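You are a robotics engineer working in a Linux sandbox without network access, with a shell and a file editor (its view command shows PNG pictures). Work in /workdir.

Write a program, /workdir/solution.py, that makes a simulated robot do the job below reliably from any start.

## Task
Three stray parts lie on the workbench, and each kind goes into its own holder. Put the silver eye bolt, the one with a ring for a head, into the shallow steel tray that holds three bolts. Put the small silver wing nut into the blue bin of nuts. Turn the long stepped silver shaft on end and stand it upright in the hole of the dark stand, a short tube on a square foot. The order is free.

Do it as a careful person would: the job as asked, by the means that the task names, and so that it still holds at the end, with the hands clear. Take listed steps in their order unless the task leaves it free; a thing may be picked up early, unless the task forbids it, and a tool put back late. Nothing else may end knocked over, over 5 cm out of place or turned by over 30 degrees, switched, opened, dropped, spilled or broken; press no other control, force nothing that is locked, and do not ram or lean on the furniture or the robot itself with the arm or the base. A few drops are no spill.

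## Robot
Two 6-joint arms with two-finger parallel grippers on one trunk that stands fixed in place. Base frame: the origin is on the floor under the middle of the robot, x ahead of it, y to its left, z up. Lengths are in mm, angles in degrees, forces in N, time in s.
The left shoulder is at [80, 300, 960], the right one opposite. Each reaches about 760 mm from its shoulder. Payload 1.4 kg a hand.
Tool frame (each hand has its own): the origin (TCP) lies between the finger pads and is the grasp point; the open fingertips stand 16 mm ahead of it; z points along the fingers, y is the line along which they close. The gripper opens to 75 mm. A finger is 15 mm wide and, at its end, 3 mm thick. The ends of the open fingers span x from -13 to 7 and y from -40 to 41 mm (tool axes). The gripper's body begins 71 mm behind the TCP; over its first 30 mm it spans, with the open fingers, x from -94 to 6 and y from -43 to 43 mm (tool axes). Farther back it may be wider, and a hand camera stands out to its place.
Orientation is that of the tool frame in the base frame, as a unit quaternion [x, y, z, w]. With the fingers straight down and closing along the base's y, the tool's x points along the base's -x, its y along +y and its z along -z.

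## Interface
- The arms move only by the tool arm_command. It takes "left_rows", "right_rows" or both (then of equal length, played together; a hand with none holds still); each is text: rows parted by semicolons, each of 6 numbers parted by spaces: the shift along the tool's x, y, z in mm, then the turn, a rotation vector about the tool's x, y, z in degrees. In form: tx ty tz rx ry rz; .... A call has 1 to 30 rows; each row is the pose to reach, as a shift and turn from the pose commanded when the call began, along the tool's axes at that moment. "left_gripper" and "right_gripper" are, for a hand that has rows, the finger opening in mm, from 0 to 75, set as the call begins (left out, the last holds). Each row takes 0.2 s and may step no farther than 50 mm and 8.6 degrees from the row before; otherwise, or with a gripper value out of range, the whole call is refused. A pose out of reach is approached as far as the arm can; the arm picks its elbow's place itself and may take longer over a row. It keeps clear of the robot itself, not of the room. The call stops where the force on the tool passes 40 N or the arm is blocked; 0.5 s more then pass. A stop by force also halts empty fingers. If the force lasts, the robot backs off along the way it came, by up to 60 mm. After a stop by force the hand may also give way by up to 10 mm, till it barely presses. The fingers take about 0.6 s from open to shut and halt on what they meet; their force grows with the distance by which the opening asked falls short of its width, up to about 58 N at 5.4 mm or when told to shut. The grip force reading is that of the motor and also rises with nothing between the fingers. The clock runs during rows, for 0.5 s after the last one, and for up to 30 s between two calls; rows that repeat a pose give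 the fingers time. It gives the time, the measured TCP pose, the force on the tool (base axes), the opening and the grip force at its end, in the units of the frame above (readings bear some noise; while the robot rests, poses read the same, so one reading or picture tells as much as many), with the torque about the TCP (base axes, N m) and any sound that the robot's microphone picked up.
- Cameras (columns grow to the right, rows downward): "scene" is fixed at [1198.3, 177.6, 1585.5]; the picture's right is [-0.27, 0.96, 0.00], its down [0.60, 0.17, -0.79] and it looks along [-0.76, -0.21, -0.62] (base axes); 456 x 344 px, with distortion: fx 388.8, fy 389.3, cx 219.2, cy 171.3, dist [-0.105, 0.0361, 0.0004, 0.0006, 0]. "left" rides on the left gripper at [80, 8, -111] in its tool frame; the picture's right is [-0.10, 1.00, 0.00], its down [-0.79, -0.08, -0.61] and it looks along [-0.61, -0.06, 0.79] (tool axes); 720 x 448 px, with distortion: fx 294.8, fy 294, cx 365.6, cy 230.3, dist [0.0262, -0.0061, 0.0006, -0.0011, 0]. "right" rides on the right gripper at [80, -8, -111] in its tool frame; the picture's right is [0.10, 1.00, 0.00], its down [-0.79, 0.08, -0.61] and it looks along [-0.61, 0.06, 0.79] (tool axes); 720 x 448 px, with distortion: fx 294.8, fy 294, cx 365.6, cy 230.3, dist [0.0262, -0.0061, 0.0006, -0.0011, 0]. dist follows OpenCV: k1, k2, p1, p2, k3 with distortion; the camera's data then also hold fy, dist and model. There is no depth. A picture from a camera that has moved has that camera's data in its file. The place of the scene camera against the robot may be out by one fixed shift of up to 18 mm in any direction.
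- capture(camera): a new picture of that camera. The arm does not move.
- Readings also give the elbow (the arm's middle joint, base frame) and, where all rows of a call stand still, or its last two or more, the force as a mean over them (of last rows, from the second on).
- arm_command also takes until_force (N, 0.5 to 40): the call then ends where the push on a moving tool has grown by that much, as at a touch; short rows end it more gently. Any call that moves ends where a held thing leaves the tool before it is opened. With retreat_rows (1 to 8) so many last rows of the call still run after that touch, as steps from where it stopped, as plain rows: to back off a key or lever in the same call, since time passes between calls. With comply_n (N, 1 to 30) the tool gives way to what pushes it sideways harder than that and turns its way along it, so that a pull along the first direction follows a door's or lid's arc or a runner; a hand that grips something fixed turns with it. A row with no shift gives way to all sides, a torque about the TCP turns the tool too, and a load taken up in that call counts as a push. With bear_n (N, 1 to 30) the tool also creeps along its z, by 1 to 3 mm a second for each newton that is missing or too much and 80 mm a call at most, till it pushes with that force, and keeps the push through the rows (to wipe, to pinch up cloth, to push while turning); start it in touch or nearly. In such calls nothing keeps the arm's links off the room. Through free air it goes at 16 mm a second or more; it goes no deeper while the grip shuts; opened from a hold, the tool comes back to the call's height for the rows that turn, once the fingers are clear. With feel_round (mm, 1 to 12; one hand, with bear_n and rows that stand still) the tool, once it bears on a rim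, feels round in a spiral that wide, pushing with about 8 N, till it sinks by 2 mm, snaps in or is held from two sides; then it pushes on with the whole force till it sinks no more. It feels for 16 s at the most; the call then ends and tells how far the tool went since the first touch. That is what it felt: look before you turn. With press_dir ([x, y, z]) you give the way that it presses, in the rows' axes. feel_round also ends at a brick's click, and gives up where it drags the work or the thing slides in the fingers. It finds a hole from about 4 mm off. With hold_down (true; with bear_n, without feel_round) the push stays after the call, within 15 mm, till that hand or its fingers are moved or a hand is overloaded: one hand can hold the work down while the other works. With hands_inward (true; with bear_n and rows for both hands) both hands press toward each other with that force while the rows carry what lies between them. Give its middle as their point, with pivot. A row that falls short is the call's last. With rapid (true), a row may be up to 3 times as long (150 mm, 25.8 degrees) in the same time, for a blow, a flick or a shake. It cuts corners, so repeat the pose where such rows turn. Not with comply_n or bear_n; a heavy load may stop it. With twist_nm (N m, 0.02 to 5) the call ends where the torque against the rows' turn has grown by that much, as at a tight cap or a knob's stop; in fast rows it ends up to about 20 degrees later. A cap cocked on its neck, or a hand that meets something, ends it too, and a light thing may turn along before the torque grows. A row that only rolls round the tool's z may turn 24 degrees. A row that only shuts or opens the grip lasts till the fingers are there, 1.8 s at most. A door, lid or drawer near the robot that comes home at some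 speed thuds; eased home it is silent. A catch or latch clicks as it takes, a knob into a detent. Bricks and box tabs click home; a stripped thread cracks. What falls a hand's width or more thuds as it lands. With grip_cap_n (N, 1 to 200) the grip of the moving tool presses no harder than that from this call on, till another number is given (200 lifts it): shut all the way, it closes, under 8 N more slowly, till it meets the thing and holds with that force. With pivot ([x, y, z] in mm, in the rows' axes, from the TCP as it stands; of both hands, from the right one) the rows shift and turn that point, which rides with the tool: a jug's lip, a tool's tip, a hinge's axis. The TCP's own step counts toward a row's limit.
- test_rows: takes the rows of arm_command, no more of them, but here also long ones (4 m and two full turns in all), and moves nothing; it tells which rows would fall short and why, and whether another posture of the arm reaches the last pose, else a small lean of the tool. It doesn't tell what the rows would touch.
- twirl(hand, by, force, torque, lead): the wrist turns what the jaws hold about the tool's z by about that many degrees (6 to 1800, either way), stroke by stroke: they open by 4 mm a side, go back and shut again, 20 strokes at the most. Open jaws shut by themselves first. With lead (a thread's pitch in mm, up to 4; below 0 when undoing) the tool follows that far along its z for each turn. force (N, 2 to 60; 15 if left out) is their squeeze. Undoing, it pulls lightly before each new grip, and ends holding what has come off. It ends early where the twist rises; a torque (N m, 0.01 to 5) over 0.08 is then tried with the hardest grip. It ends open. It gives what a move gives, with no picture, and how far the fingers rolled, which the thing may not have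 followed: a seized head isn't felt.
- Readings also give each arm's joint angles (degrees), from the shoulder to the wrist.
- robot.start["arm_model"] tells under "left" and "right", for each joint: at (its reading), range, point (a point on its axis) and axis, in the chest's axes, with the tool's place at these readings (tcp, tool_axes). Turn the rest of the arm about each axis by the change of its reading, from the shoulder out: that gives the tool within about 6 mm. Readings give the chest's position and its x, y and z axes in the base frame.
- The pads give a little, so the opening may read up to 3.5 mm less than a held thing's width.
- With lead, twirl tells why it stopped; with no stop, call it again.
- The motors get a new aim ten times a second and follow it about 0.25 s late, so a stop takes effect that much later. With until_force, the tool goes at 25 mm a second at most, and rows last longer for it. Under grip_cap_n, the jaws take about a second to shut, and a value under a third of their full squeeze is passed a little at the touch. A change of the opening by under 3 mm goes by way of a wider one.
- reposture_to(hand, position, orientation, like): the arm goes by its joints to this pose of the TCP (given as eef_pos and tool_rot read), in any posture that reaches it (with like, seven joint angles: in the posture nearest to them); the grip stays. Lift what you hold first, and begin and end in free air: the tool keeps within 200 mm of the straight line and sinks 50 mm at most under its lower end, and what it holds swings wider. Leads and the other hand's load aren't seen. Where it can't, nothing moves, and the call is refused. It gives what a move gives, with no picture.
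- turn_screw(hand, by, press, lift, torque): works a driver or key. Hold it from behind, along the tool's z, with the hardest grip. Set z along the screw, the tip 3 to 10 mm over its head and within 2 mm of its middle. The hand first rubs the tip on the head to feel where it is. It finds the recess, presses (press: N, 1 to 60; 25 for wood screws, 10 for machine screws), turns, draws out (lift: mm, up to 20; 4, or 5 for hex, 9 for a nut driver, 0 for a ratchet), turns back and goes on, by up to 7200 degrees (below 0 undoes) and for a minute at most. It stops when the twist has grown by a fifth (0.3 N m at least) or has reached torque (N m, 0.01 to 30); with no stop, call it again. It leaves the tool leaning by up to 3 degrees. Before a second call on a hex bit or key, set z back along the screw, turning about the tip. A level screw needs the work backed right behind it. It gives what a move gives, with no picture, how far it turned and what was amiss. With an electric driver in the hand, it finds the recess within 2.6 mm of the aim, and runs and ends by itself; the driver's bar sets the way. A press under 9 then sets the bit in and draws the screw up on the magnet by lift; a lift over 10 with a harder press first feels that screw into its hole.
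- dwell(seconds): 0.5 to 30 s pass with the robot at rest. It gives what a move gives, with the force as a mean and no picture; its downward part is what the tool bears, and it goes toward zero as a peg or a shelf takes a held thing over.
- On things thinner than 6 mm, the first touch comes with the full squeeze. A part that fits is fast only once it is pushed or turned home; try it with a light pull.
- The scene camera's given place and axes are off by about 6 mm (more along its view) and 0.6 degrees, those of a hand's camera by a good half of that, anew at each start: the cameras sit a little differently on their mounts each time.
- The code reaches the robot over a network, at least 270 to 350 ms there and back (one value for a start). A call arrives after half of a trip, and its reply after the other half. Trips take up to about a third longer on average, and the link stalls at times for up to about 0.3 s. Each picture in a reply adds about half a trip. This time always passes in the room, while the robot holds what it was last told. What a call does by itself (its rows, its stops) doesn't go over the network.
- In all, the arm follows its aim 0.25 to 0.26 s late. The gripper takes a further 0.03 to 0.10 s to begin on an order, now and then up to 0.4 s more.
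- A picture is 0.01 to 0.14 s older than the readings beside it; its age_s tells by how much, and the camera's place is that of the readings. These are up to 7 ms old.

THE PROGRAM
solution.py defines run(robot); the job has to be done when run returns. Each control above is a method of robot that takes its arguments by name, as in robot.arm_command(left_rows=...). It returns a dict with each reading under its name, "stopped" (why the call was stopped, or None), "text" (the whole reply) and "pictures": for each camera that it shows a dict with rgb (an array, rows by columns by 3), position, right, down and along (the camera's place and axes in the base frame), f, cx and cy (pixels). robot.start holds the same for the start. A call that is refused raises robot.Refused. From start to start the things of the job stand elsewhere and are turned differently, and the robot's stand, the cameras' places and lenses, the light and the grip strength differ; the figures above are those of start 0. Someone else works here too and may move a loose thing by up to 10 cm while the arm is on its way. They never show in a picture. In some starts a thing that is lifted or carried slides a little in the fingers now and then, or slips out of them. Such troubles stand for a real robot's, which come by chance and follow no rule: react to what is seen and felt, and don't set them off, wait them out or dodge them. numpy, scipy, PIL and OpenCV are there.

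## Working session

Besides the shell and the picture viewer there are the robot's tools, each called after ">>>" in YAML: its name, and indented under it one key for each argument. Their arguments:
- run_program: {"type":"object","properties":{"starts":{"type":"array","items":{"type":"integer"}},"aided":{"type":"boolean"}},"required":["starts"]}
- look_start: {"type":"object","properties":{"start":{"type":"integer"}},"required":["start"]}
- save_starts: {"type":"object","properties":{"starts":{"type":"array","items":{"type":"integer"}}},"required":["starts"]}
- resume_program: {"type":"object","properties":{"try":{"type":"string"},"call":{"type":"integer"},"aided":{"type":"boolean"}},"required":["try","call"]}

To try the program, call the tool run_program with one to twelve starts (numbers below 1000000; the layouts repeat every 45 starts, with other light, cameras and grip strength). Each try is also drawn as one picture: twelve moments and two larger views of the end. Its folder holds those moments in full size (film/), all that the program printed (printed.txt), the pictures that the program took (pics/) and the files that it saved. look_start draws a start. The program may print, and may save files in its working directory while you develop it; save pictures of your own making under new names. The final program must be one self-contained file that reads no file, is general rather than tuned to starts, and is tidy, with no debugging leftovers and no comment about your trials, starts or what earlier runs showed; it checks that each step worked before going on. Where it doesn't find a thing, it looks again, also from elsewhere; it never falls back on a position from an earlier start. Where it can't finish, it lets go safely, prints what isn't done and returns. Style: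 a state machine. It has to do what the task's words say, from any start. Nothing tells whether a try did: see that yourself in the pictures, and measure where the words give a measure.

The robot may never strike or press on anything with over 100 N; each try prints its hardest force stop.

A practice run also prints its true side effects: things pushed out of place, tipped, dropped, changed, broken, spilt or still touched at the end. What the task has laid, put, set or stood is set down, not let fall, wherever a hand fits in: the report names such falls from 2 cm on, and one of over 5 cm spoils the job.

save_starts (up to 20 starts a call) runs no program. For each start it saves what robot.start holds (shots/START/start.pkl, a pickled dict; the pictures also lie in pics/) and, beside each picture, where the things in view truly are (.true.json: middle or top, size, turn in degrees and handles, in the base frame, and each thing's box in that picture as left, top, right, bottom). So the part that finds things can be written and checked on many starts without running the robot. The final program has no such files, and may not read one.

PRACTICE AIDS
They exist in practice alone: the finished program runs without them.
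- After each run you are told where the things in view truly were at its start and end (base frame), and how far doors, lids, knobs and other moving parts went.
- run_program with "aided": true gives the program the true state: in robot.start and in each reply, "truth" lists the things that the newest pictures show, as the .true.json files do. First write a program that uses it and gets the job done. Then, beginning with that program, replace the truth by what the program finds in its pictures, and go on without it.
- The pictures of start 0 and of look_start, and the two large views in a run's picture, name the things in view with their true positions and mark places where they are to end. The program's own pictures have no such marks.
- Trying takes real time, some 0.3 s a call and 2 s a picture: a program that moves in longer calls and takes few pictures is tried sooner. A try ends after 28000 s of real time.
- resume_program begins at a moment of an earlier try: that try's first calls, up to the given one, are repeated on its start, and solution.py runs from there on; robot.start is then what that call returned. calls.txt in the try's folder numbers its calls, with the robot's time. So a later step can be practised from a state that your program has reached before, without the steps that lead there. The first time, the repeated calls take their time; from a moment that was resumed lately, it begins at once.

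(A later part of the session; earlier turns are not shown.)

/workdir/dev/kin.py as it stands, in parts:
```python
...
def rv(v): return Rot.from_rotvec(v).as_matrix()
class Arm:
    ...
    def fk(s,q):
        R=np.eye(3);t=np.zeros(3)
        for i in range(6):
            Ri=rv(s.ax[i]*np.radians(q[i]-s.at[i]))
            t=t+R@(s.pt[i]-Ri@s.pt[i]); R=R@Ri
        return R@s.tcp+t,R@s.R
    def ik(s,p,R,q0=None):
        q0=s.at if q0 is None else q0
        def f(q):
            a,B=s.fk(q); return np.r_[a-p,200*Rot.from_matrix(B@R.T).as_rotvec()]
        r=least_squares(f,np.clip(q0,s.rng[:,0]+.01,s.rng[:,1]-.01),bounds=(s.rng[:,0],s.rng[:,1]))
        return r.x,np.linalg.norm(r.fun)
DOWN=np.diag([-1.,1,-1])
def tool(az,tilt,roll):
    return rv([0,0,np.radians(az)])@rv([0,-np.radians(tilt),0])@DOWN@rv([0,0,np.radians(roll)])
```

View /tmp/a.png

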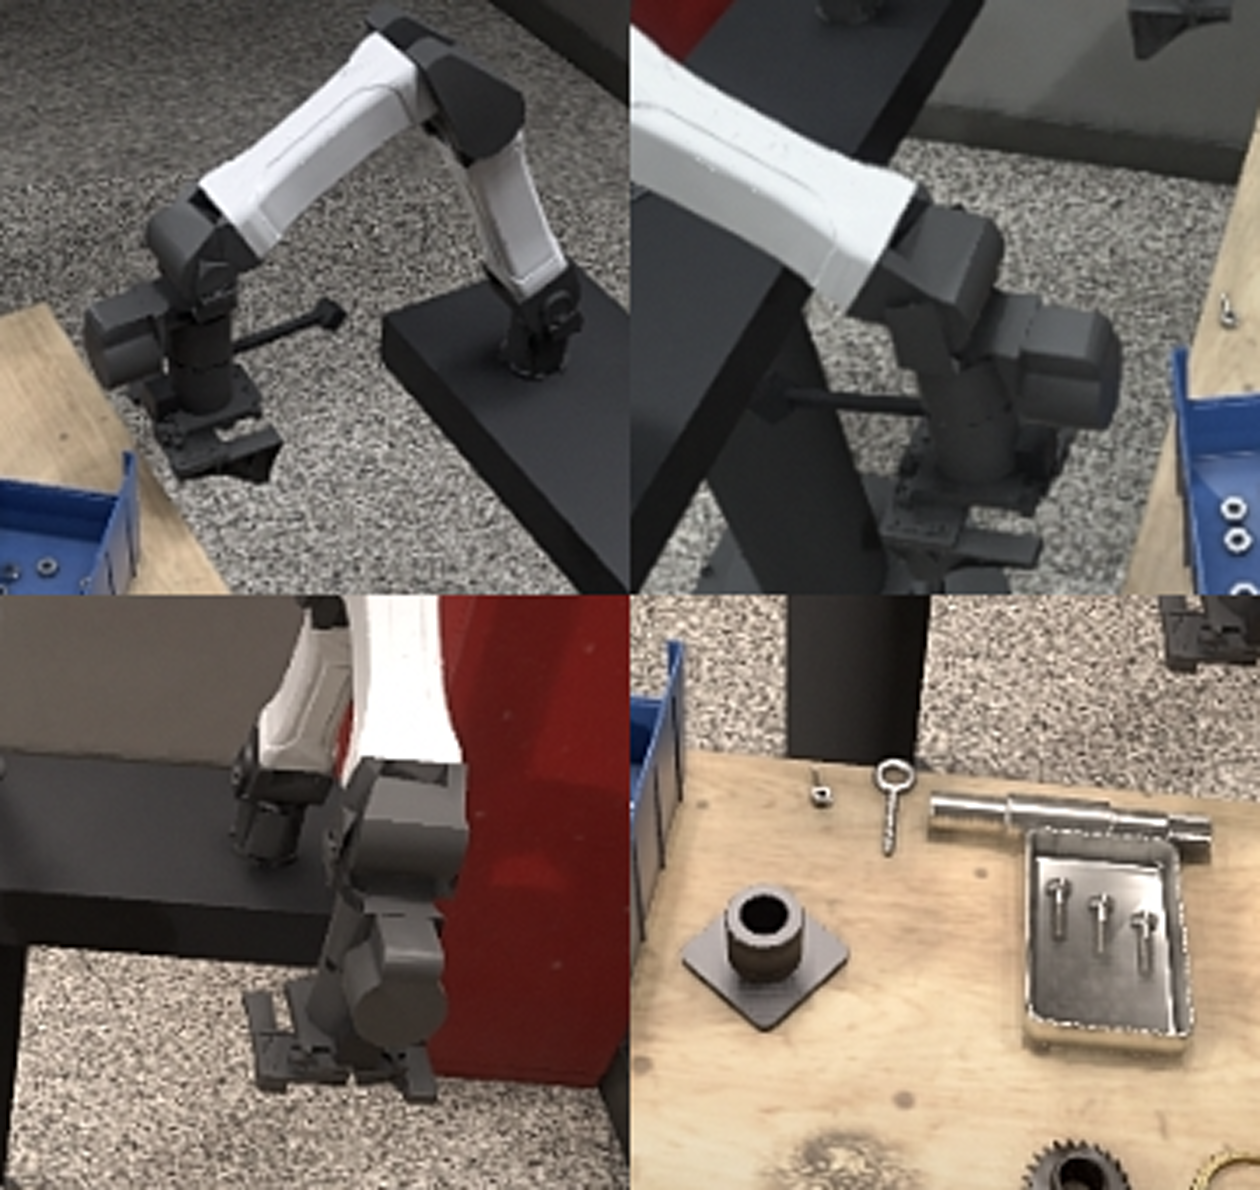

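```bash
cd /workdir; cat > /tmp/t.py <<'E'
import sys,pickle; sys.path.insert(0,'dev')
from kin import *
np.set_printoptions(precision=1,suppress=True)
s=pickle.load(open(f'shots/0/start.pkl','rb'))
A=Arm(s,'left')
for r in (300,350,400,450,500,550,600):
  o=f'{r}: '
  for z in (900,950,1000,1050,1100,1150):
    for t in range(-20,90,2):
        q,e=A.ik(np.array([60.+r,300,z]),tool(0,t,0))
        if e<0.5: break
    o+=f'z{z}:{t} '
  print(o)
E
python3 /tmp/t.py
cat > solution.py <<'E'
import sys,pickle,time,os
import numpy as np
print(os.getcwd(), os.listdir('.'))
E
cat dev/kin.py >> solution.py
cat >> solution.py <<'E'
LOG=[]
def call(robot,name,**k):
    t=time.time()
    r=getattr(robot,name)(**k)
    print(name,{a:(b if len(str(b))<100 else str(b)[:100]) for a,b in k.items()},'real',round(time.time()-t,2)); print(r['text'], list(r.get('pictures',{})))
    LOG.append((name,k,{a:b for a,b in r.items()}))
    pickle.dump(LOG,open('log.pkl','wb'))
    return r
def rows(p0,R0,p1,R1):
    d=R0.T@(p1-p0); w=np.degrees(Rot.from_matrix(R0.T@R1).as_rotvec())
    n=int(max(np.linalg.norm(d)/30,np.linalg.norm(w)/6,1))+1
    return '; '.join(' '.join(f'{v:.2f}' for v in np.r_[d,w]*(i+1)/n) for i in range(n))
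def run(robot):
    s=robot.start
    try: print(os.listdir('/workdir'))
    except Exception as e: print(e)
    LOG.append(('start',{},s))
    for side,views in (('left',[((400,300,1000),0,5,0),((460,200,1030),-14,16,0),((480,120,1030),-24,18,0),((560,230,990),-8,20,0),((600,110,980),-20,30,0),((400,300,1000),0,5,0)]),('right',[((380,-300,1020),0,8,0),((440,-200,1100),14,25,0),((480,0,1060),35,25,0)])):
        p=np.array(s[side+'_eef_pos']);R=Rot.from_quat(s[side+'_tool_rot']).as_matrix()
        for k,(p1,az,t,ro) in enumerate(views):
            p1=np.array(p1,float);R1=tool(az,t,ro)
            print('AIM',p1,Rot.from_matrix(R1).as_quat())
            if k%2==0:
                r=call(robot,'arm_command',**{side+'_rows':rows(p,R,p1,R1)})
            else:
                r=call(robot,'reposture_to',hand=side,position=p1.tolist(),orientation=Rot.from_matrix(R1).as_quat().tolist())
            call(robot,'capture',camera=side)
            p,R=p1,R1
    call(robot,'dwell',seconds=0.5)
    call(robot,'test_rows',left_rows='0 0 100 0 0 0; -600 0 0 0 0 0')
E
```

```text
300: z900:-20 z950:-14 z1000:-4 z1050:6 z1100:18 z1150:28 
350: z900:-16 z950:-8 z1000:0 z1050:10 z1100:20 z1150:30 
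400: z900:-8 z950:-2 z1000:6 z1050:14 z1100:24 z1150:34 
450: z900:0 z950:6 z1000:14 z1050:20 z1100:30 z1150:38 
500: z900:10 z950:16 z1000:22 z1050:30 z1100:38 z1150:46 
550: z900:22 z950:26 z1000:32 z1050:40 z1100:46 z1150:54 
600: z900:34 z950:38 z1000:42 z1050:48 z1100:56 z1150:64 
```

>>> run_program:
  starts: [0]
  aided: true

```text
start 0: the program crashed; ended at 6 s after 7 calls; force stops 0; side effects: none; picture: runs/003_start0/film.png
truly, at the start (base frame, mm): eye bolt middle [588.0, 118.0, 864.0], turned -73.0 degrees; bolt tray middle [620.0, 250.0, 874.0], turned 0.0 degrees; wing nut middle [577.0, -14.0, 870.0], turned 73.0 degrees; parts bin middle [623.0, -147.0, 922.0], turned -101.0 degrees; layshaft middle [529.0, 230.0, 876.0], turned -94.0 degrees; shaft stand middle [726.0, 101.0, 884.0], turned -78.0 degrees; nut middle [558.0, -172.0, 868.0], turned -55.0 degrees; flange bolt middle [601.0, 223.0, 872.0], turned 0.0 degrees; flange bolt middle [611.0, 250.0, 872.0], turned 0.0 degrees; nut middle [583.0, -177.0, 868.0], turned 14.0 degrees; flange bolt middle [621.0, 277.0, 872.0], turned 0.0 degrees; nut middle [552.0, -138.0, 868.0], turned -78.0 degrees; nut middle [599.0, -147.0, 868.0], turned -9.0 degrees; nut middle [625.0, -187.0, 868.0], turned 83.0 degrees; nut middle [626.0, -153.0, 868.0], turned 60.0 degrees; synchro ring middle [785.0, 330.0, 864.0], turned -90.0 degrees
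truly, at the end (base frame, mm): eye bolt middle [588.0, 118.0, 864.0], turned -73.0 degrees; bolt tray middle [620.0, 250.0, 874.0], turned 0.0 degrees; wing nut middle [577.0, -14.0, 870.0], turned 73.0 degrees; parts bin middle [623.0, -147.0, 922.0], turned -101.0 degrees; layshaft middle [529.0, 230.0, 876.0], turned -94.0 degrees; shaft stand middle [726.0, 101.0, 884.0], turned -78.0 degrees; nut middle [558.0, -172.0, 868.0], turned -55.0 degrees; nut middle [583.0, -177.0, 868.0], turned 14.0 degrees; nut middle [552.0, -138.0, 868.0], turned -78.0 degrees; flange bolt middle [601.0, 223.0, 872.0], turned 0.0 degrees; flange bolt middle [611.0, 250.0, 872.0], turned 0.0 degrees; nut middle [599.0, -147.0, 868.0], turned -9.0 degrees; nut middle [625.0, -187.0, 868.0], turned 83.0 degrees; flange bolt middle [621.0, 277.0, 872.0], turned 0.0 degrees; nut middle [626.0, -153.0, 868.0], turned 60.0 degrees; idler gear middle [790.0, 230.0, 874.0], turned -90.0 degrees
17, 0.138]
left_wrist_force: [-7.3, 1.3, -6.0]
left_torque: [0.03, -0.04, -0.02]
left_gripper_width: 75.0
left_grasp_force: 0.1
left_joint angles: [13.8, 29.0, 0.0, 55.4, 79.5, 89.9, -0.4]
left_elbow: [202.1, 264.2, 1191.0]
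right_eef_pos: [397.8, -303.1, 884.7]
right_tool_rot: [-0.001, 1.0, -0.004, 0.002]
right_wrist_force: [1.3, -0.8, 0.0]
right_torque: [0.04, 0.0, 0.0]
right_gripper_width: 75.0
right_grasp_force: 0.0
right_joint angles: [-0.3, 26.7, 0.0, 93.3, 59.8, 90.4, -0.3]
right_elbow: [198.7, -301.4, 1194.8]
chest position: [-0.1, 0.1, 960.1]
chest axes: [[1.0, 0.0, 0.0], [0.0, 1.0, 0.0], [0.0, 0.0, 1.0]] []
capture {'camera': 'left'} real 2.05
taken ['left']
AIM [ 480.  120. 1030.] [ 0.20535195  0.96610498 -0.03252455  0.153016  ]
arm_command {'left_rows': '-12.42 -24.26 3.56 0.97 -0.66 3.19; -24.84 -48.52 7.12 1.95 -1.33 6.38; -37.26 -72.79 10.68 2.92 -1.'} real 1.57
time: 5.2
left_eef_pos: [477.9, 123.7, 1035.2]
left_tool_rot: [0.203, 0.966, -0.033, 0.156]
left_wrist_force: [-6.6, 3.0, -3.3]
left_torque: [-0.01, -0.07, 0.04]
left_gripper_width: 75.0
left_grasp_force: 0.0
left_joint angles: [22.9, 42.6, 0.0, 32.0, 86.9, 89.8, -0.8]
left_elbow: [244.1, 221.7, 1153.9]
right_eef_pos: [397.8, -303.1, 884.7]
right_tool_rot: [-0.001, 1.0, -0.004, 0.002]
right_wrist_force: [1.4, 0.2, 0.1]
right_torque: [-0.01, -0.02, -0.02]
right_gripper_width: 75.0
right_grasp_force: 0.0
right_joint angles: [-0.3, 26.7, 0.0, 93.3, 59.8, 90.4, -0.3]
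right_elbow: [198.7, -301.4, 1194.8]
left joints allow a turn about the tool's z of: [120.0, -120.0]
chest position: [-0.1, 0.1, 960.1]
chest axes: [[1.0, 0.0, 0.0], [0.0, 1.0, 0.0], [0.0, 0.0, 1.0]] []
capture {'camera': 'left'} real 2.59
taken ['left']
AIM [560. 230. 990.] [ 0.06869672  0.98240881 -0.01211308  0.17322518]
Traceback (most recent call last):
  File "solution.py", line 55, in run
    r=call(robot,'reposture_to',hand=side,position=p1.tolist(),orientation=Rot.from_matrix(R1).as_quat().tolist())
  File "solution.py", line 33, in call
    r=getattr(robot,name)(**k)
Refused: it found no way there; nothing moved
```

```bash
cd /workdir; ls -R runs | head -60; cat runs/003_start0/calls.txt | cut -c1-200; head -c 5000 runs/003_start0/printed.txt
```

```text
runs:
003_start0

runs/003_start0:
calls.txt
film
film.png
log.pkl
pics
printed.txt
solution.py

runs/003_start0/film:
00_0s.png
01_0s.png
02_0s.png
03_5s.png
04_5s.png
05_5s.png
06_5s.png
07_5s.png
08_5s.png
09_6s.png
10_6s.png
11_6s.png

runs/003_start0/pics:
000_left.json
000_left.png
000_right.json
000_right.png
000_scene.json
000_scene.png
002_left.json
002_left.png
004_left.json
004_left.png
007_left.json
007_left.png
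1 1.6 s arm_command
2 1.9 s capture
3 3.4 s reposture_to
4 3.7 s capture
5 5.2 s arm_command
6 5.6 s capture
/workdir/runs/003_start0 ['.link', 'solution.py', 'printed.txt', 'pics']
['shots', 'solution.py', 'dev', 'pics', 'start0', 'runs', 'view2.py', 'view1.py']
AIM [ 400.  300. 1000.] [0.         0.99904822 0.         0.04361939]
arm_command {'left_rows': '-1.17 0.33 -27.49 0.08 -1.42 -0.15; -2.34 0.66 -54.98 0.16 -2.84 -0.29; -3.50 0.98 -82.47 0.24 -4.27'} real 1.69
time: 1.6
left_eef_pos: [401.4, 299.4, 993.9]
left_tool_rot: [0.003, 0.999, 0.002, 0.039]
left_wrist_force: [2.3, -0.1, -0.2]
left_torque: [0.01, -0.01, -0.02]
left_gripper_width: 75.0
left_grasp_force: 0.1
left_joint angles: [0.2, 21.3, 0.0, 75.4, 78.8, 90.2, 0.0]
left_elbow: [173.9, 298.1, 1207.6]
right_eef_pos: [397.8, -303.0, 884.7]
right_tool_rot: [-0.001, 1.0, -0.004, 0.002]
right_wrist_force: [1.0, 0.4, 0.3]
right_torque: [0.03, -0.06, 0.02]
right_gripper_width: 75.0
right_grasp_force: 0.0
right_joint angles: [-0.3, 26.7, 0.0, 93.3, 59.8, 90.4, -0.3]
right_elbow: [198.7, -301.4, 1194.8]
left joints allow a turn about the tool's z of: [120.0, -120.0]
chest position: [-0.1, 0.1, 960.1]
chest axes: [[1.0, 0.0, 0.0], [0.0, 1.0, 0.0], [0.0, 0.0, 1.0]] []
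capture {'camera': 'left'} real 2.32
taken ['left']
AIM [ 460.  200. 1030.] [ 0.12068332  0.98288676 -0.01696093  0.13813573]
reposture_to {'hand': 'left', 'position': [460.0, 200.0, 1030.0], 'orientation': [0.12068331933261862, 0.9828867607227297, -0.016960934433661472, 0.1381357257699021]} real 1.59
time: 3.4
left_eef_pos: [458.2, 202.3, 1031.1]
left_tool_rot: [0.122, 0.983, -0.017, 0.138]
left_wrist_force: [-7.3, 1.3, -6.0]
left_torque: [0.03, -0.04, -0.02]
left_gripper_width: 75.0
left_grasp_force: 0.1
left_joint angles: [13.8, 29.0, 0.0, 55.4, 79.5, 89.9, -0.4]
left_elbow: [202.1, 264.2, 1191.0]
right_eef_pos: [397.8, -303.1, 884.7]
right_tool_rot: [-0.001, 1.0, -0.004, 0.002]
right_wrist_force: [1.3, -0.8, 0.0]
right_torque: [0.04, 0.0, 0.0]
right_gripper_width: 75.0
right_grasp_force: 0.0
right_joint angles: [-0.3, 26.7, 0.0, 93.3, 59.8, 90.4, -0.3]
right_elbow: [198.7, -301.4, 1194.8]
chest position: [-0.1, 0.1, 960.1]
chest axes: [[1.0, 0.0, 0.0], [0.0, 1.0, 0.0], [0.0, 0.0, 1.0]] []
capture {'camera': 'left'} real 2.05
taken ['left']
AIM [ 480.  120. 1030.] [ 0.20535195  0.96610498 -0.03252455  0.153016  ]
arm_command {'left_rows': '-12.42 -24.26 3.56 0.97 -0.66 3.19; -24.84 -48.52 7.12 1.95 -1.33 6.38; -37.26 -72.79 10.68 2.92 -1.'} real 1.57
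time: 5.2
left_eef_pos: [477.9, 123.7, 1035.2]
left_tool_rot: [0.203, 0.966, -0.033, 0.156]
left_wrist_force: [-6.6, 3.0, -3.3]
left_torque: [-0.01, -0.07, 0.04]
left_gripper_width: 75.0
left_grasp_force: 0.0
left_joint angles: [22.9, 42.6, 0.0, 32.0, 86.9, 89.8, -0.8]
left_elbow: [244.1, 221.7, 1153.9]
right_eef_pos: [397.8, -303.1, 884.7]
right_tool_rot: [-0.001, 1.0, -0.004, 0.002]
right_wrist_force: [1.4, 0.2, 0.1]
right_torque: [-0.01, -0.02, -0.02]
right_gripper_width: 75.0
right_grasp_force: 0.0
right_joint angles: [-0.3, 26.7, 0.0, 93.3, 59.8, 90.4, -0.3]
right_elbow: [198.7, -301.4, 1194.8]
left joints allow a turn about the tool's z of: [120.0, -120.0]
chest position: [-0.1, 0.1, 960.1]
chest axes: [[1.0, 0.0, 0.0], [0.0, 1.0, 0.0], [0.0, 0.0, 1.0]] []
capture {'camera': 'left'} real 2.59
taken ['left']
AIM [560. 230. 990.] [ 0.06869672  0.98240881 -0.01211308  0.17322518]
Traceback (most recent call last):
  File "solution.py", line 55, in run
    r=call(robot,'reposture_to',hand=side,position=p1.tolist(),orientation=Rot.from_matrix(R1).as_quat().tolist())
  File "solution.py", line 33, in call
    r=getattr(robot,name)(**k)
Refused: it found no way there; nothing moved
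```

View /workdir/runs/003_start0/pics/007_left.png

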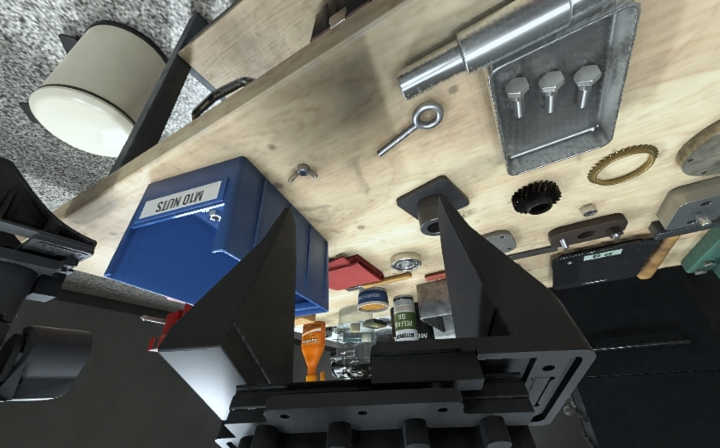

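View /workdir/runs/003_start0/pics/004_left.png

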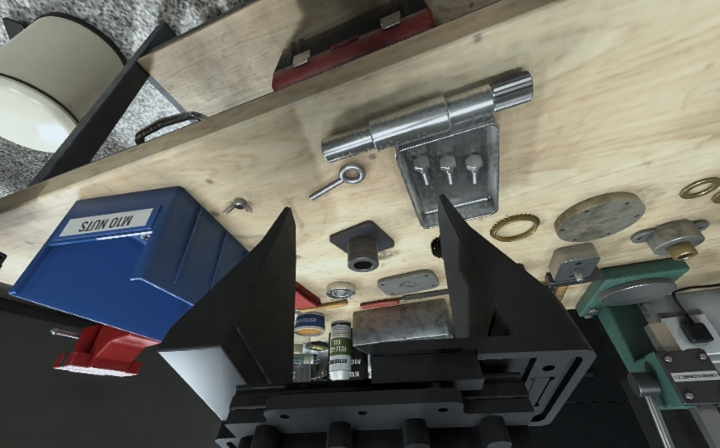

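View /workdir/runs/003_start0/film.png

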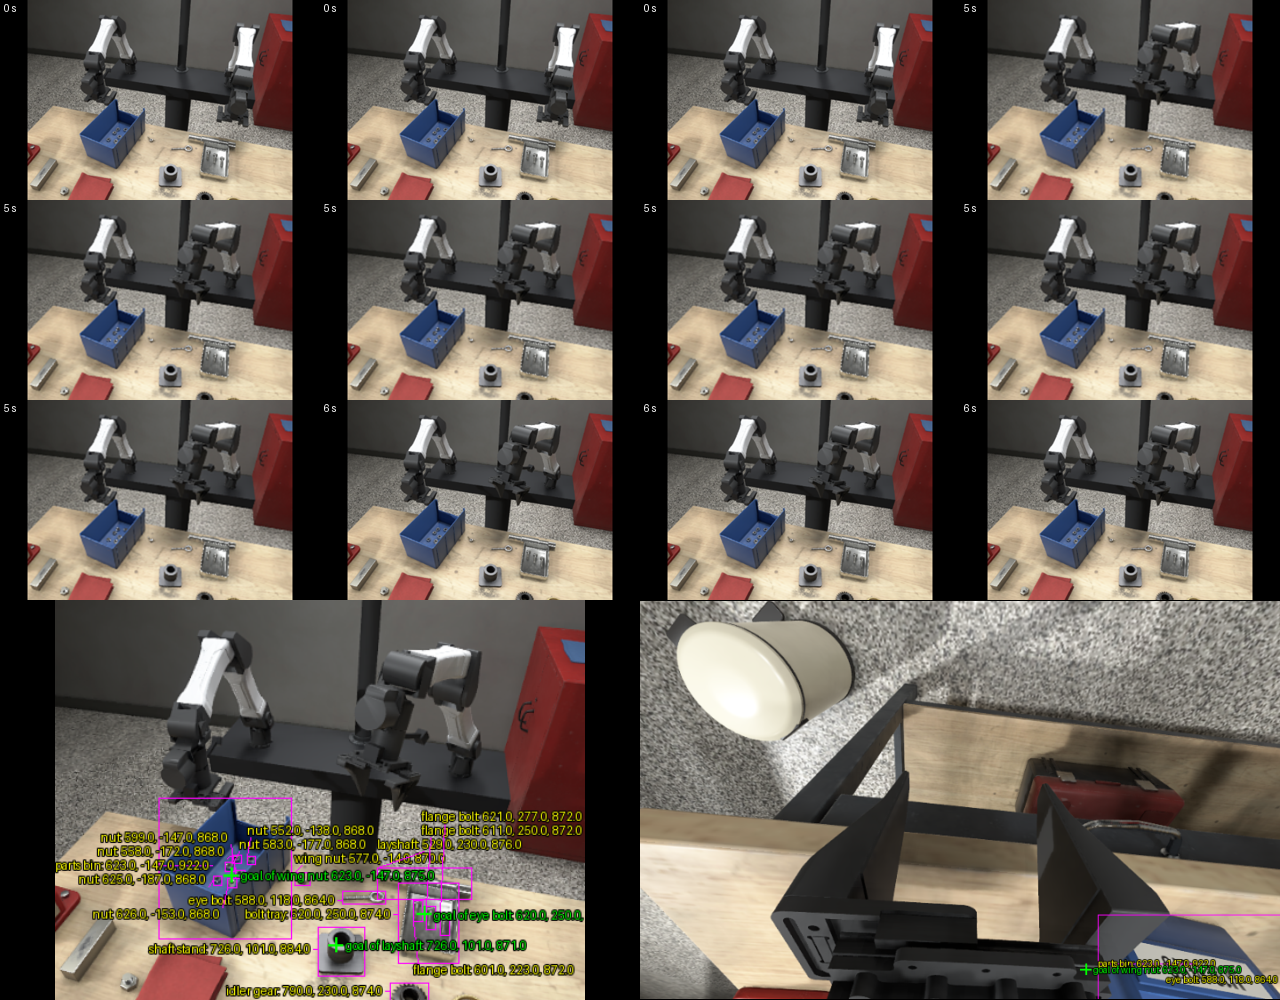

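```bash
cd /workdir
cat > dev/ex.py <<'E'
import sys,pickle,time,os
sys.path.insert(0,'/workdir/dev')
from kin import *
class Ex:
    def __init__(s,robot):
        s.robot=robot; s.st=robot.start; s.last=s.st; s.LOG=[('start',{},s.st)]
        s.arm={h:Arm(s.st,h) for h in ('left','right')}
        s.cmd={h:s.pose(h) for h in s.arm}
    def pose(s,h): return np.array(s.last[h+'_eef_pos']),Rot.from_quat(s.last[h+'_tool_rot']).as_matrix()
    def q(s,h): return np.array(s.last[h+'_joint angles'])[J]
    def call(s,name,**k):
        t=time.time()
        try: r=getattr(s.robot,name)(**k)
        except s.robot.Refused as e:
            print(name,'REFUSED',e); return None
        if 'left_eef_pos' in r: s.last=r
        s.LOG.append((name,k,dict(r)))
        if name!='capture':
            h='left' if ('left_rows' in k or k.get('hand')=='left') else 'right'
            extra=[l for l in r['text'].split('\n') if not l.startswith(('time','left_','right_','chest','left joints','right joints'))]
            print(len(s.LOG)-1,name,h,'t',r.get('time'),'real',round(time.time()-t,1),'pos',r.get(h+'_eef_pos'),'q',r.get(h+'_joint angles'),'F',r.get(h+'_wrist_force'),'w',r.get(h+'_gripper_width'),r.get(h+'_grasp_force'),r.get('stopped'),extra)
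        return r
    def save(s): pickle.dump(s.LOG,open('log.pkl','wb'))
    def rows(s,h,poses):
        p0,R0=s.cmd[h]
        return '; '.join(' '.join(f'{v:.2f}' for v in np.r_[R0.T@(p-p0),np.degrees(Rot.from_matrix(R0.T@R).as_rotvec())]) for p,R in poses)
    def play(s,h,poses,**k):
        for i in range(0,len(poses),30):
            part=poses[i:i+30]
            r=s.call('arm_command',**{h+'_rows':s.rows(h,part)},**k)
            if r is None: return
            s.cmd[h]=part[-1]
            if r['stopped']: s.cmd[h]=s.pose(h); return r
        return r
    def line(s,h,p1,R1=None,step=30,hold=0,**k):
        p0,R0=s.cmd[h]; p1=np.array(p1,float); R1=R0 if R1 is None else R1
        w=Rot.from_matrix(R0.T@R1).as_rotvec()
        n=int(max(np.linalg.norm(p1-p0)/step,np.degrees(np.linalg.norm(w))/6))+1
        return s.play(h,[(p0+(p1-p0)*(i+1)/n,R0@rv(w*(i+1)/n)) for i in range(n)]+[(p1,R1)]*hold,**k)
    def joint(s,h,p1,R1,hold=1,**k):
        A=s.arm[h]; q0,_=A.ik(*s.cmd[h],s.q(h)); q1,e=A.ik(np.array(p1,float),R1,q0+[0,0,10,0,0,0])
        if e>1: print('unreachable',p1,e)
        n=2
        while True:
            P=[A.fk(q0+(q1-q0)*i/n) for i in range(n+1)]
            if all(np.linalg.norm(a[0]-b[0])<35 and Rot.from_matrix(a[1].T@b[1]).magnitude()<np.radians(7) for a,b in zip(P,P[1:])): break
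            n+=1
        print('aim',P[-1][0].round(1),q1.round(1))
        return s.play(h,P[1:]+[P[-1]]*hold,**k)
    def cap(s,c): return s.call('capture',camera=c)
def pol(h,x,y,z,tilt,roll,side=0):
    az=np.degrees(np.arctan2(y-(300 if h=='left' else -300),x-60))
    R=rv([0,0,np.radians(az)])@rv([0,-np.radians(tilt),0])@DOWN@rv([np.radians(side),0,0])@rv([0,0,np.radians(roll)])
    return np.array([x,y,z],float),R
E
cat > solution.py <<'E'
import sys; sys.path.insert(0,'/workdir/dev')
from ex import *
def run(robot):
    e=Ex(robot)
    L=[(400,300,1000,8,0),(470,300,1040,20,0),(460,180,1040,18,0),(460,60,1040,24,0),(520,120,980,22,0),(520,120,980,22,50),(520,120,980,22,-50),(520,120,980,22,-100),(520,120,980,22,100),
       (520,230,950,10,90),(520,230,950,10,-90),(520,170,930,8,-90),(520,170,930,8,90),(600,150,960,34,0),(560,100,920,22,0),(620,100,930,36,30,),(620,100,930,36,-30),(560,200,1000,30,0,25),(560,200,1000,30,0,-25),(600,200,1080,50,0),(700,110,1030,90,0)]
    for v in L:
        e.joint('left',*pol('left',*v)); e.cap('left')
    e.cap('scene')
    e.line('right',e.cmd['right'][0]+[-30,0,100]); e.cap('right')
    Rr=[(400,-300,1060,18,0),(430,-200,1080,24,0),(460,-100,1080,28,0),(460,-100,1080,28,-40),(460,-100,1080,28,40),(560,-140,1100,46,0),(560,-140,1100,46,-60),(560,-140,1100,46,60),(560,-140,1100,46,100),(560,-140,1100,46,-100),(620,-140,1080,54,60,-20),(620,-140,1080,54,-60,20)]
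    for v in Rr:
        e.joint('right',*pol('right',*v)); e.cap('right')
    e.joint('right',*pol('right',400,-300,1060,18,0))
    e.call('dwell',seconds=0.5)
    e.call('test_rows',left_rows='0 0 100 0 0 0; -600 0 0 0 0 0')
    e.save()
E
```

```text
(no output)
```

>>> run_program:
  starts: [0,4]
  aided: true

```text
start 0: the program ran to its end; ended at 113 s after 72 calls; force stops 0; side effects: none; picture: runs/004_start0/film.png
truly, at the start (base frame, mm): eye bolt middle [588.0, 118.0, 864.0], turned -73.0 degrees; bolt tray middle [620.0, 250.0, 874.0], turned 0.0 degrees; wing nut middle [577.0, -14.0, 870.0], turned 73.0 degrees; parts bin middle [623.0, -147.0, 922.0], turned -101.0 degrees; layshaft middle [529.0, 230.0, 876.0], turned -94.0 degrees; shaft stand middle [726.0, 101.0, 884.0], turned -78.0 degrees; nut middle [558.0, -172.0, 868.0], turned -55.0 degrees; flange bolt middle [601.0, 223.0, 872.0], turned 0.0 degrees; flange bolt middle [611.0, 250.0, 872.0], turned 0.0 degrees; nut middle [583.0, -177.0, 868.0], turned 14.0 degrees; flange bolt middle [621.0, 277.0, 872.0], turned 0.0 degrees; nut middle [552.0, -138.0, 868.0], turned -78.0 degrees; nut middle [599.0, -147.0, 868.0], turned -9.0 degrees; nut middle [625.0, -187.0, 868.0], turned 83.0 degrees; nut middle [626.0, -153.0, 868.0], turned 60.0 degrees; synchro ring middle [785.0, 330.0, 864.0], turned -90.0 degrees
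truly, at the end (base frame, mm): eye bolt middle [588.0, 118.0, 864.0], turned -73.0 degrees; bolt tray middle [620.0, 250.0, 874.0], turned 0.0 degrees; wing nut middle [577.0, -14.0, 870.0], turned 73.0 degrees; parts bin middle [623.0, -147.0, 922.0], turned -101.0 degrees; layshaft middle [529.0, 230.0, 876.0], turned -94.0 degrees; shaft stand middle [726.0, 101.0, 884.0], turned -78.0 degrees; nut middle [558.0, -172.0, 868.0], turned -55.0 degrees; nut middle [583.0, -177.0, 868.0], turned 14.0 degrees; nut middle [552.0, -138.0, 868.0], turned -78.0 degrees; nut middle [599.0, -147.0, 868.0], turned -9.0 degrees; nut middle [625.0, -187.0, 868.0], turned 83.0 degrees; flange bolt middle [601.0, 223.0, 872.0], turned 0.0 degrees; nut middle [572.0, -97.0, 868.0], turned -101.0 degrees; nut middle [626.0, -153.0, 868.0], turned 60.0 degrees; flange bolt middle [611.0, 250.0, 872.0], turned 0.0 degrees; nut middle [597.0, -100.0, 868.0], turned -32.0 degrees
truly, parts that move: right workbench drawer slides from 0 (shut) to 565 (open) mm: 0 at the start, 0 to 0 on the way, 0 at the end
 t 71.8 real 1.9 pos [461.6, -100.3, 1076.1] q [30.3, 28.2, 0.0, 49.1, 75.8, 91.6, -36.1] F [4.2, 2.1, 2.5] w 75.0 0.1 None []
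aim [ 460. -100. 1080.] [22.5 26.9 50.3 74.8 88.1 36.4]
54 arm_command right t 75.8 real 2.9 pos [459.9, -99.9, 1078.2] q [22.6, 27.3, 0.0, 50.0, 75.2, 88.1, 35.9] F [-0.2, -0.1, -0.7] w 75.0 0.0 None []
aim [ 560. -140. 1100.] [17.7 31.3 45.8 56.8 90.  -0. ]
56 arm_command right t 78.5 real 1.9 pos [556.3, -136.3, 1102.6] q [18.2, 30.6, 0.0, 46.4, 56.8, 90.1, 0.6] F [-7.8, -1.8, -5.6] w 75.0 0.0 None []
aim [ 560. -140. 1100.] [ 22.9  24.9  59.5  49.7  93.7 -56.4]
58 arm_command right t 81.9 real 2.2 pos [561.5, -139.4, 1094.7] q [22.9, 25.8, 0.0, 58.9, 50.2, 93.7, -55.9] F [5.6, 1.8, 2.9] w 75.0 0.0 None []
aim [ 560. -140. 1100.] [12.5 24.9 59.5 49.6 86.3 56.4]
60 arm_command right t 87.0 real 3.9 pos [560.7, -139.6, 1094.1] q [12.6, 25.7, 0.0, 59.2, 50.1, 86.4, 56.0] F [2.4, 2.1, 0.7] w 75.0 0.1 None []
aim [ 560. -140. 1100.] [11.5 18.2 74.  42.  85.5 95.7]
62 arm_command right t 89.7 real 1.8 pos [560.6, -138.8, 1094.3] q [11.7, 18.8, 0.0, 73.8, 42.3, 85.8, 95.4] F [4.7, 1.9, 2.0] w 75.0 0.1 None []
unreachable [ 560. -140. 1100.] 306.8356468700377
aim [ 477.1 -249.8 1027.4] [-16.7  33.4  95.6  88.    2.  118. ]
64 arm_command right t 95.7 real 5.3 pos [476.0, -248.7, 1029.8] q [-16.6, 33.3, 0.0, 94.9, 88.4, 3.1, 116.3] F [1.9, -1.2, -0.3] w 75.0 0.1 None []
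aim [ 620. -140. 1080.] [ 5.  39.2 49.8 40.  61.3 52.7]
66 arm_command right t 102.3 real 6.7 pos [619.6, -141.3, 1085.9] q [4.8, 39.3, 0.0, 48.5, 41.0, 60.8, 53.2] F [4.4, -0.4, 2.2] w 75.0 0.0 None []
aim [ 620. -140. 1080.] [ 26.9  39.2  49.8  40.  118.7 -52.7]
68 arm_command right t 107.5 real 4.2 pos [620.9, -141.4, 1074.9] q [26.6, 39.6, 0.0, 50.0, 40.0, 118.4, -52.2] F [5.8, 2.0, 3.0] w 75.0 0.0 None []
aim [ 400. -300. 1060.] [-0.  10.8 73.8 77.4 90.  -0. ]
70 arm_command right t 111.7 real 2.9 pos [404.2, -301.9, 1058.3] q [-0.1, 11.7, 0.0, 73.0, 77.3, 90.3, -0.5] F [3.0, 1.1, 2.3] w 75.0 0.0 None []
71 dwell right t 113.0 real 1.6 pos [404.1, -301.9, 1058.3] q [-0.1, 11.7, 0.0, 73.0, 77.3, 90.3, -0.5] F [3.6, 0.8, 2.2] w 75.0 0.1 None []
72 test_rows left t None real 0.7 pos None q None F None w None None None ['left hand would fall short: row 1, 2 (row 1: joint 4 at its end (1 is at the shoulder); short by 87.0 mm and 0.0 degrees; no clear posture reaches the last pose from here; it does with the tool turned by [11.0, 4.0, -10.0] degrees about the base axes)']

start 4: the program ran to its end; ended at 113 s after 72 calls; force stops 0; side effects: none; picture: runs/004_start4/film.png
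truly, at the start (base frame, mm): eye bolt middle [570.0, 60.0, 864.0], turned 0.0 degrees; bolt tray middle [670.0, 200.0, 874.0], turned 0.0 degrees; wing nut middle [568.0, 10.0, 870.0], turned -155.0 degrees; parts bin middle [664.0, -163.0, 922.0], turned -91.0 degrees; layshaft middle [579.0, 180.0, 876.0], turned -94.0 degrees; shaft stand middle [703.0, -12.0, 884.0], turned -127.0 degrees; nut middle [604.0, -198.0, 868.0], turned -45.0 degrees; nut middle [593.0, -166.0, 868.0], turned -68.0 degrees; nut middle [630.0, -200.0, 868.0], turned 24.0 degrees; nut middle [606.0, -122.0, 868.0], turned -91.0 degrees; nut middle [640.0, -167.0, 868.0], turned 1.0 degrees; flange bolt middle [661.0, 200.0, 872.0], turned 0.0 degrees; flange bolt middle [671.0, 227.0, 872.0], turned 0.0 degrees; flange bolt middle [651.0, 173.0, 872.0], turned 0.0 degrees; nut middle [673.0, -202.0, 868.0], turned 93.0 degrees; nut middle [630.0, -121.0, 868.0], turned -22.0 degrees
truly, at the end (base frame, mm): eye bolt middle [570.0, 60.0, 864.0], turned 0.0 degrees; bolt tray middle [670.0, 200.0, 874.0], turned 0.0 degrees; wing nut middle [568.0, 10.0, 870.0], turned -155.0 degrees; parts bin middle [664.0, -163.0, 922.0], turned -91.0 degrees; layshaft middle [579.0, 180.0, 876.0], turned -94.0 degrees; shaft stand middle [703.0, -12.0, 884.0], turned -127.0 degrees; nut middle [604.0, -198.0, 868.0], turned -45.0 degrees; nut middle [593.0, -166.0, 868.0], turned -68.0 degrees; nut middle [630.0, -200.0, 868.0], turned 24.0 degrees; nut middle [606.0, -122.0, 868.0], turned -91.0 degrees; nut middle [640.0, -167.0, 868.0], turned 1.0 degrees; nut middle [673.0, -202.0, 868.0], turned 93.0 degrees; nut middle [630.0, -121.0, 868.0], turned -22.0 degrees; nut middle [668.0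, -168.0, 868.0], turned 70.0 degrees; flange bolt middle [651.0, 173.0, 872.0], turned 0.0 degrees; flange bolt middle [661.0, 200.0, 872.0], turned 0.0 degrees
]
aim [ 460. -100. 1080.] [ 30.6  27.   50.3  74.8  91.9 -36.4]
52 arm_command right t 71.7 real 1.9 pos [461.8, -99.9, 1075.7] q [30.4, 28.1, 0.0, 49.3, 75.5, 91.7, -36.1] F [4.1, 0.9, 3.1] w 74.9 0.0 None []
aim [ 460. -100. 1080.] [22.5 27.  50.3 74.8 88.1 36.4]
54 arm_command right t 75.6 real 2.6 pos [461.4, -99.5, 1076.6] q [22.6, 27.4, 0.0, 50.2, 74.7, 88.3, 35.9] F [-3.0, -0.7, -2.5] w 74.9 0.0 None []
aim [ 560. -140. 1100.] [17.7 31.3 45.8 56.9 90.   0. ]
56 arm_command right t 78.3 real 2.0 pos [556.8, -139.0, 1101.1] q [18.0, 30.6, 0.0, 46.7, 56.8, 90.1, 0.1] F [-0.5, -0.1, 0.0] w 74.9 0.0 None []
aim [ 560. -140. 1100.] [ 22.9  24.9  59.5  49.7  93.7 -56.4]
58 arm_command right t 81.6 real 2.2 pos [562.9, -141.5, 1094.9] q [22.5, 25.9, 0.0, 58.8, 50.1, 93.4, -56.2] F [8.2, 3.5, 5.2] w 74.9 0.0 None []
aim [ 560. -140. 1100.] [12.6 24.9 59.5 49.7 86.3 56.4]
60 arm_command right t 86.8 real 3.2 pos [561.8, -139.3, 1095.4] q [12.7, 25.6, 0.0, 59.2, 49.9, 86.6, 56.3] F [5.4, 2.1, 1.3] w 74.9 0.1 None []
aim [ 560. -140. 1100.] [11.6 18.2 74.  42.  85.6 95.7]
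62 arm_command right t 89.5 real 1.9 pos [560.8, -138.9, 1095.4] q [11.7, 18.9, 0.0, 73.6, 42.4, 85.6, 95.2] F [4.7, 1.6, 2.3] w 74.9 0.0 None []
unreachable [ 560. -140. 1100.] 306.9121559942857
aim [ 477.1 -249.9 1027.4] [-16.6  33.4  95.6  88.    2.  118. ]
64 arm_command right t 95.5 real 4.0 pos [477.6, -248.7, 1029.4] q [-16.5, 33.5, 0.0, 94.8, 88.1, 2.8, 116.9] F [1.1, 0.8, 0.0] w 74.9 0.1 None []
aim [ 620. -140. 1080.] [ 5.  39.2 49.8 40.  61.3 52.7]
66 arm_command right t 102.1 real 4.7 pos [616.9, -141.8, 1080.7] q [4.9, 38.4, 0.0, 50.9, 40.1, 61.4, 53.0] F [-6.1, -0.2, -2.1] w 74.9 0.0 None []
aim [ 620. -140. 1080.] [ 26.9  39.2  49.8  40.  118.7 -52.7]
68 arm_command right t 107.3 real 4.0 pos [619.3, -143.1, 1084.2] q [26.6, 38.8, 0.0, 49.6, 40.4, 118.6, -52.4] F [4.4, 2.3, 2.8] w 74.9 0.0 None []
aim [ 400. -300. 1060.] [ 0.  10.8 73.8 77.4 90.   0. ]
70 arm_command right t 111.4 real 3.0 pos [403.4, -299.5, 1060.3] q [0.2, 11.9, 0.0, 72.4, 78.0, 90.2, -0.2] F [4.3, 0.6, 2.9] w 74.9 0.1 None []
71 dwell right t 112.7 real 1.4 pos [403.4, -299.5, 1060.3] q [0.2, 11.9, 0.0, 72.4, 78.0, 90.2, -0.2] F [4.1, 0.1, 1.4] w 74.9 0.0 None []
72 test_rows left t None real 0.6 pos None q None F None w None None None ['left hand would fall short: row 1, 2 (row 1: joint 4 at its end (1 is at the shoulder); short by 91.0 mm and 0.0 degrees; no clear posture reaches the last pose from here)']
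```

```bash
cd /workdir; cat > dev/mont.py <<'E'
import sys,glob,cv2,numpy as np
def mont(files,cols,scale,out='/tmp/m.png'):
    ims=[]
    for f in files:
        a=cv2.imread(f); a=cv2.resize(a,(int(720*scale),int(448*scale)),interpolation=cv2.INTER_AREA)
        cv2.putText(a,f.split('/')[-1][:-4],(3,14),0,0.5,(0,255,255),1); ims.append(a)
    while len(ims)%cols: ims.append(ims[0]*0)
    cv2.imwrite(out,np.vstack([np.hstack(ims[i:i+cols]) for i in range(0,len(ims),cols)]))
if __name__=='__main__':
    mont(sys.argv[3:],int(sys.argv[1]),float(sys.argv[2]))
E
python3 dev/mont.py 4 0.5 $(ls runs/004_start0/pics/*left.png | tail -n 21); cp /tmp/m.png /tmp/m0.png; python3 dev/mont.py 4 0.5 $(ls runs/004_start0/pics/*right.png | tail -n 13)
```

```text
(no output)
```

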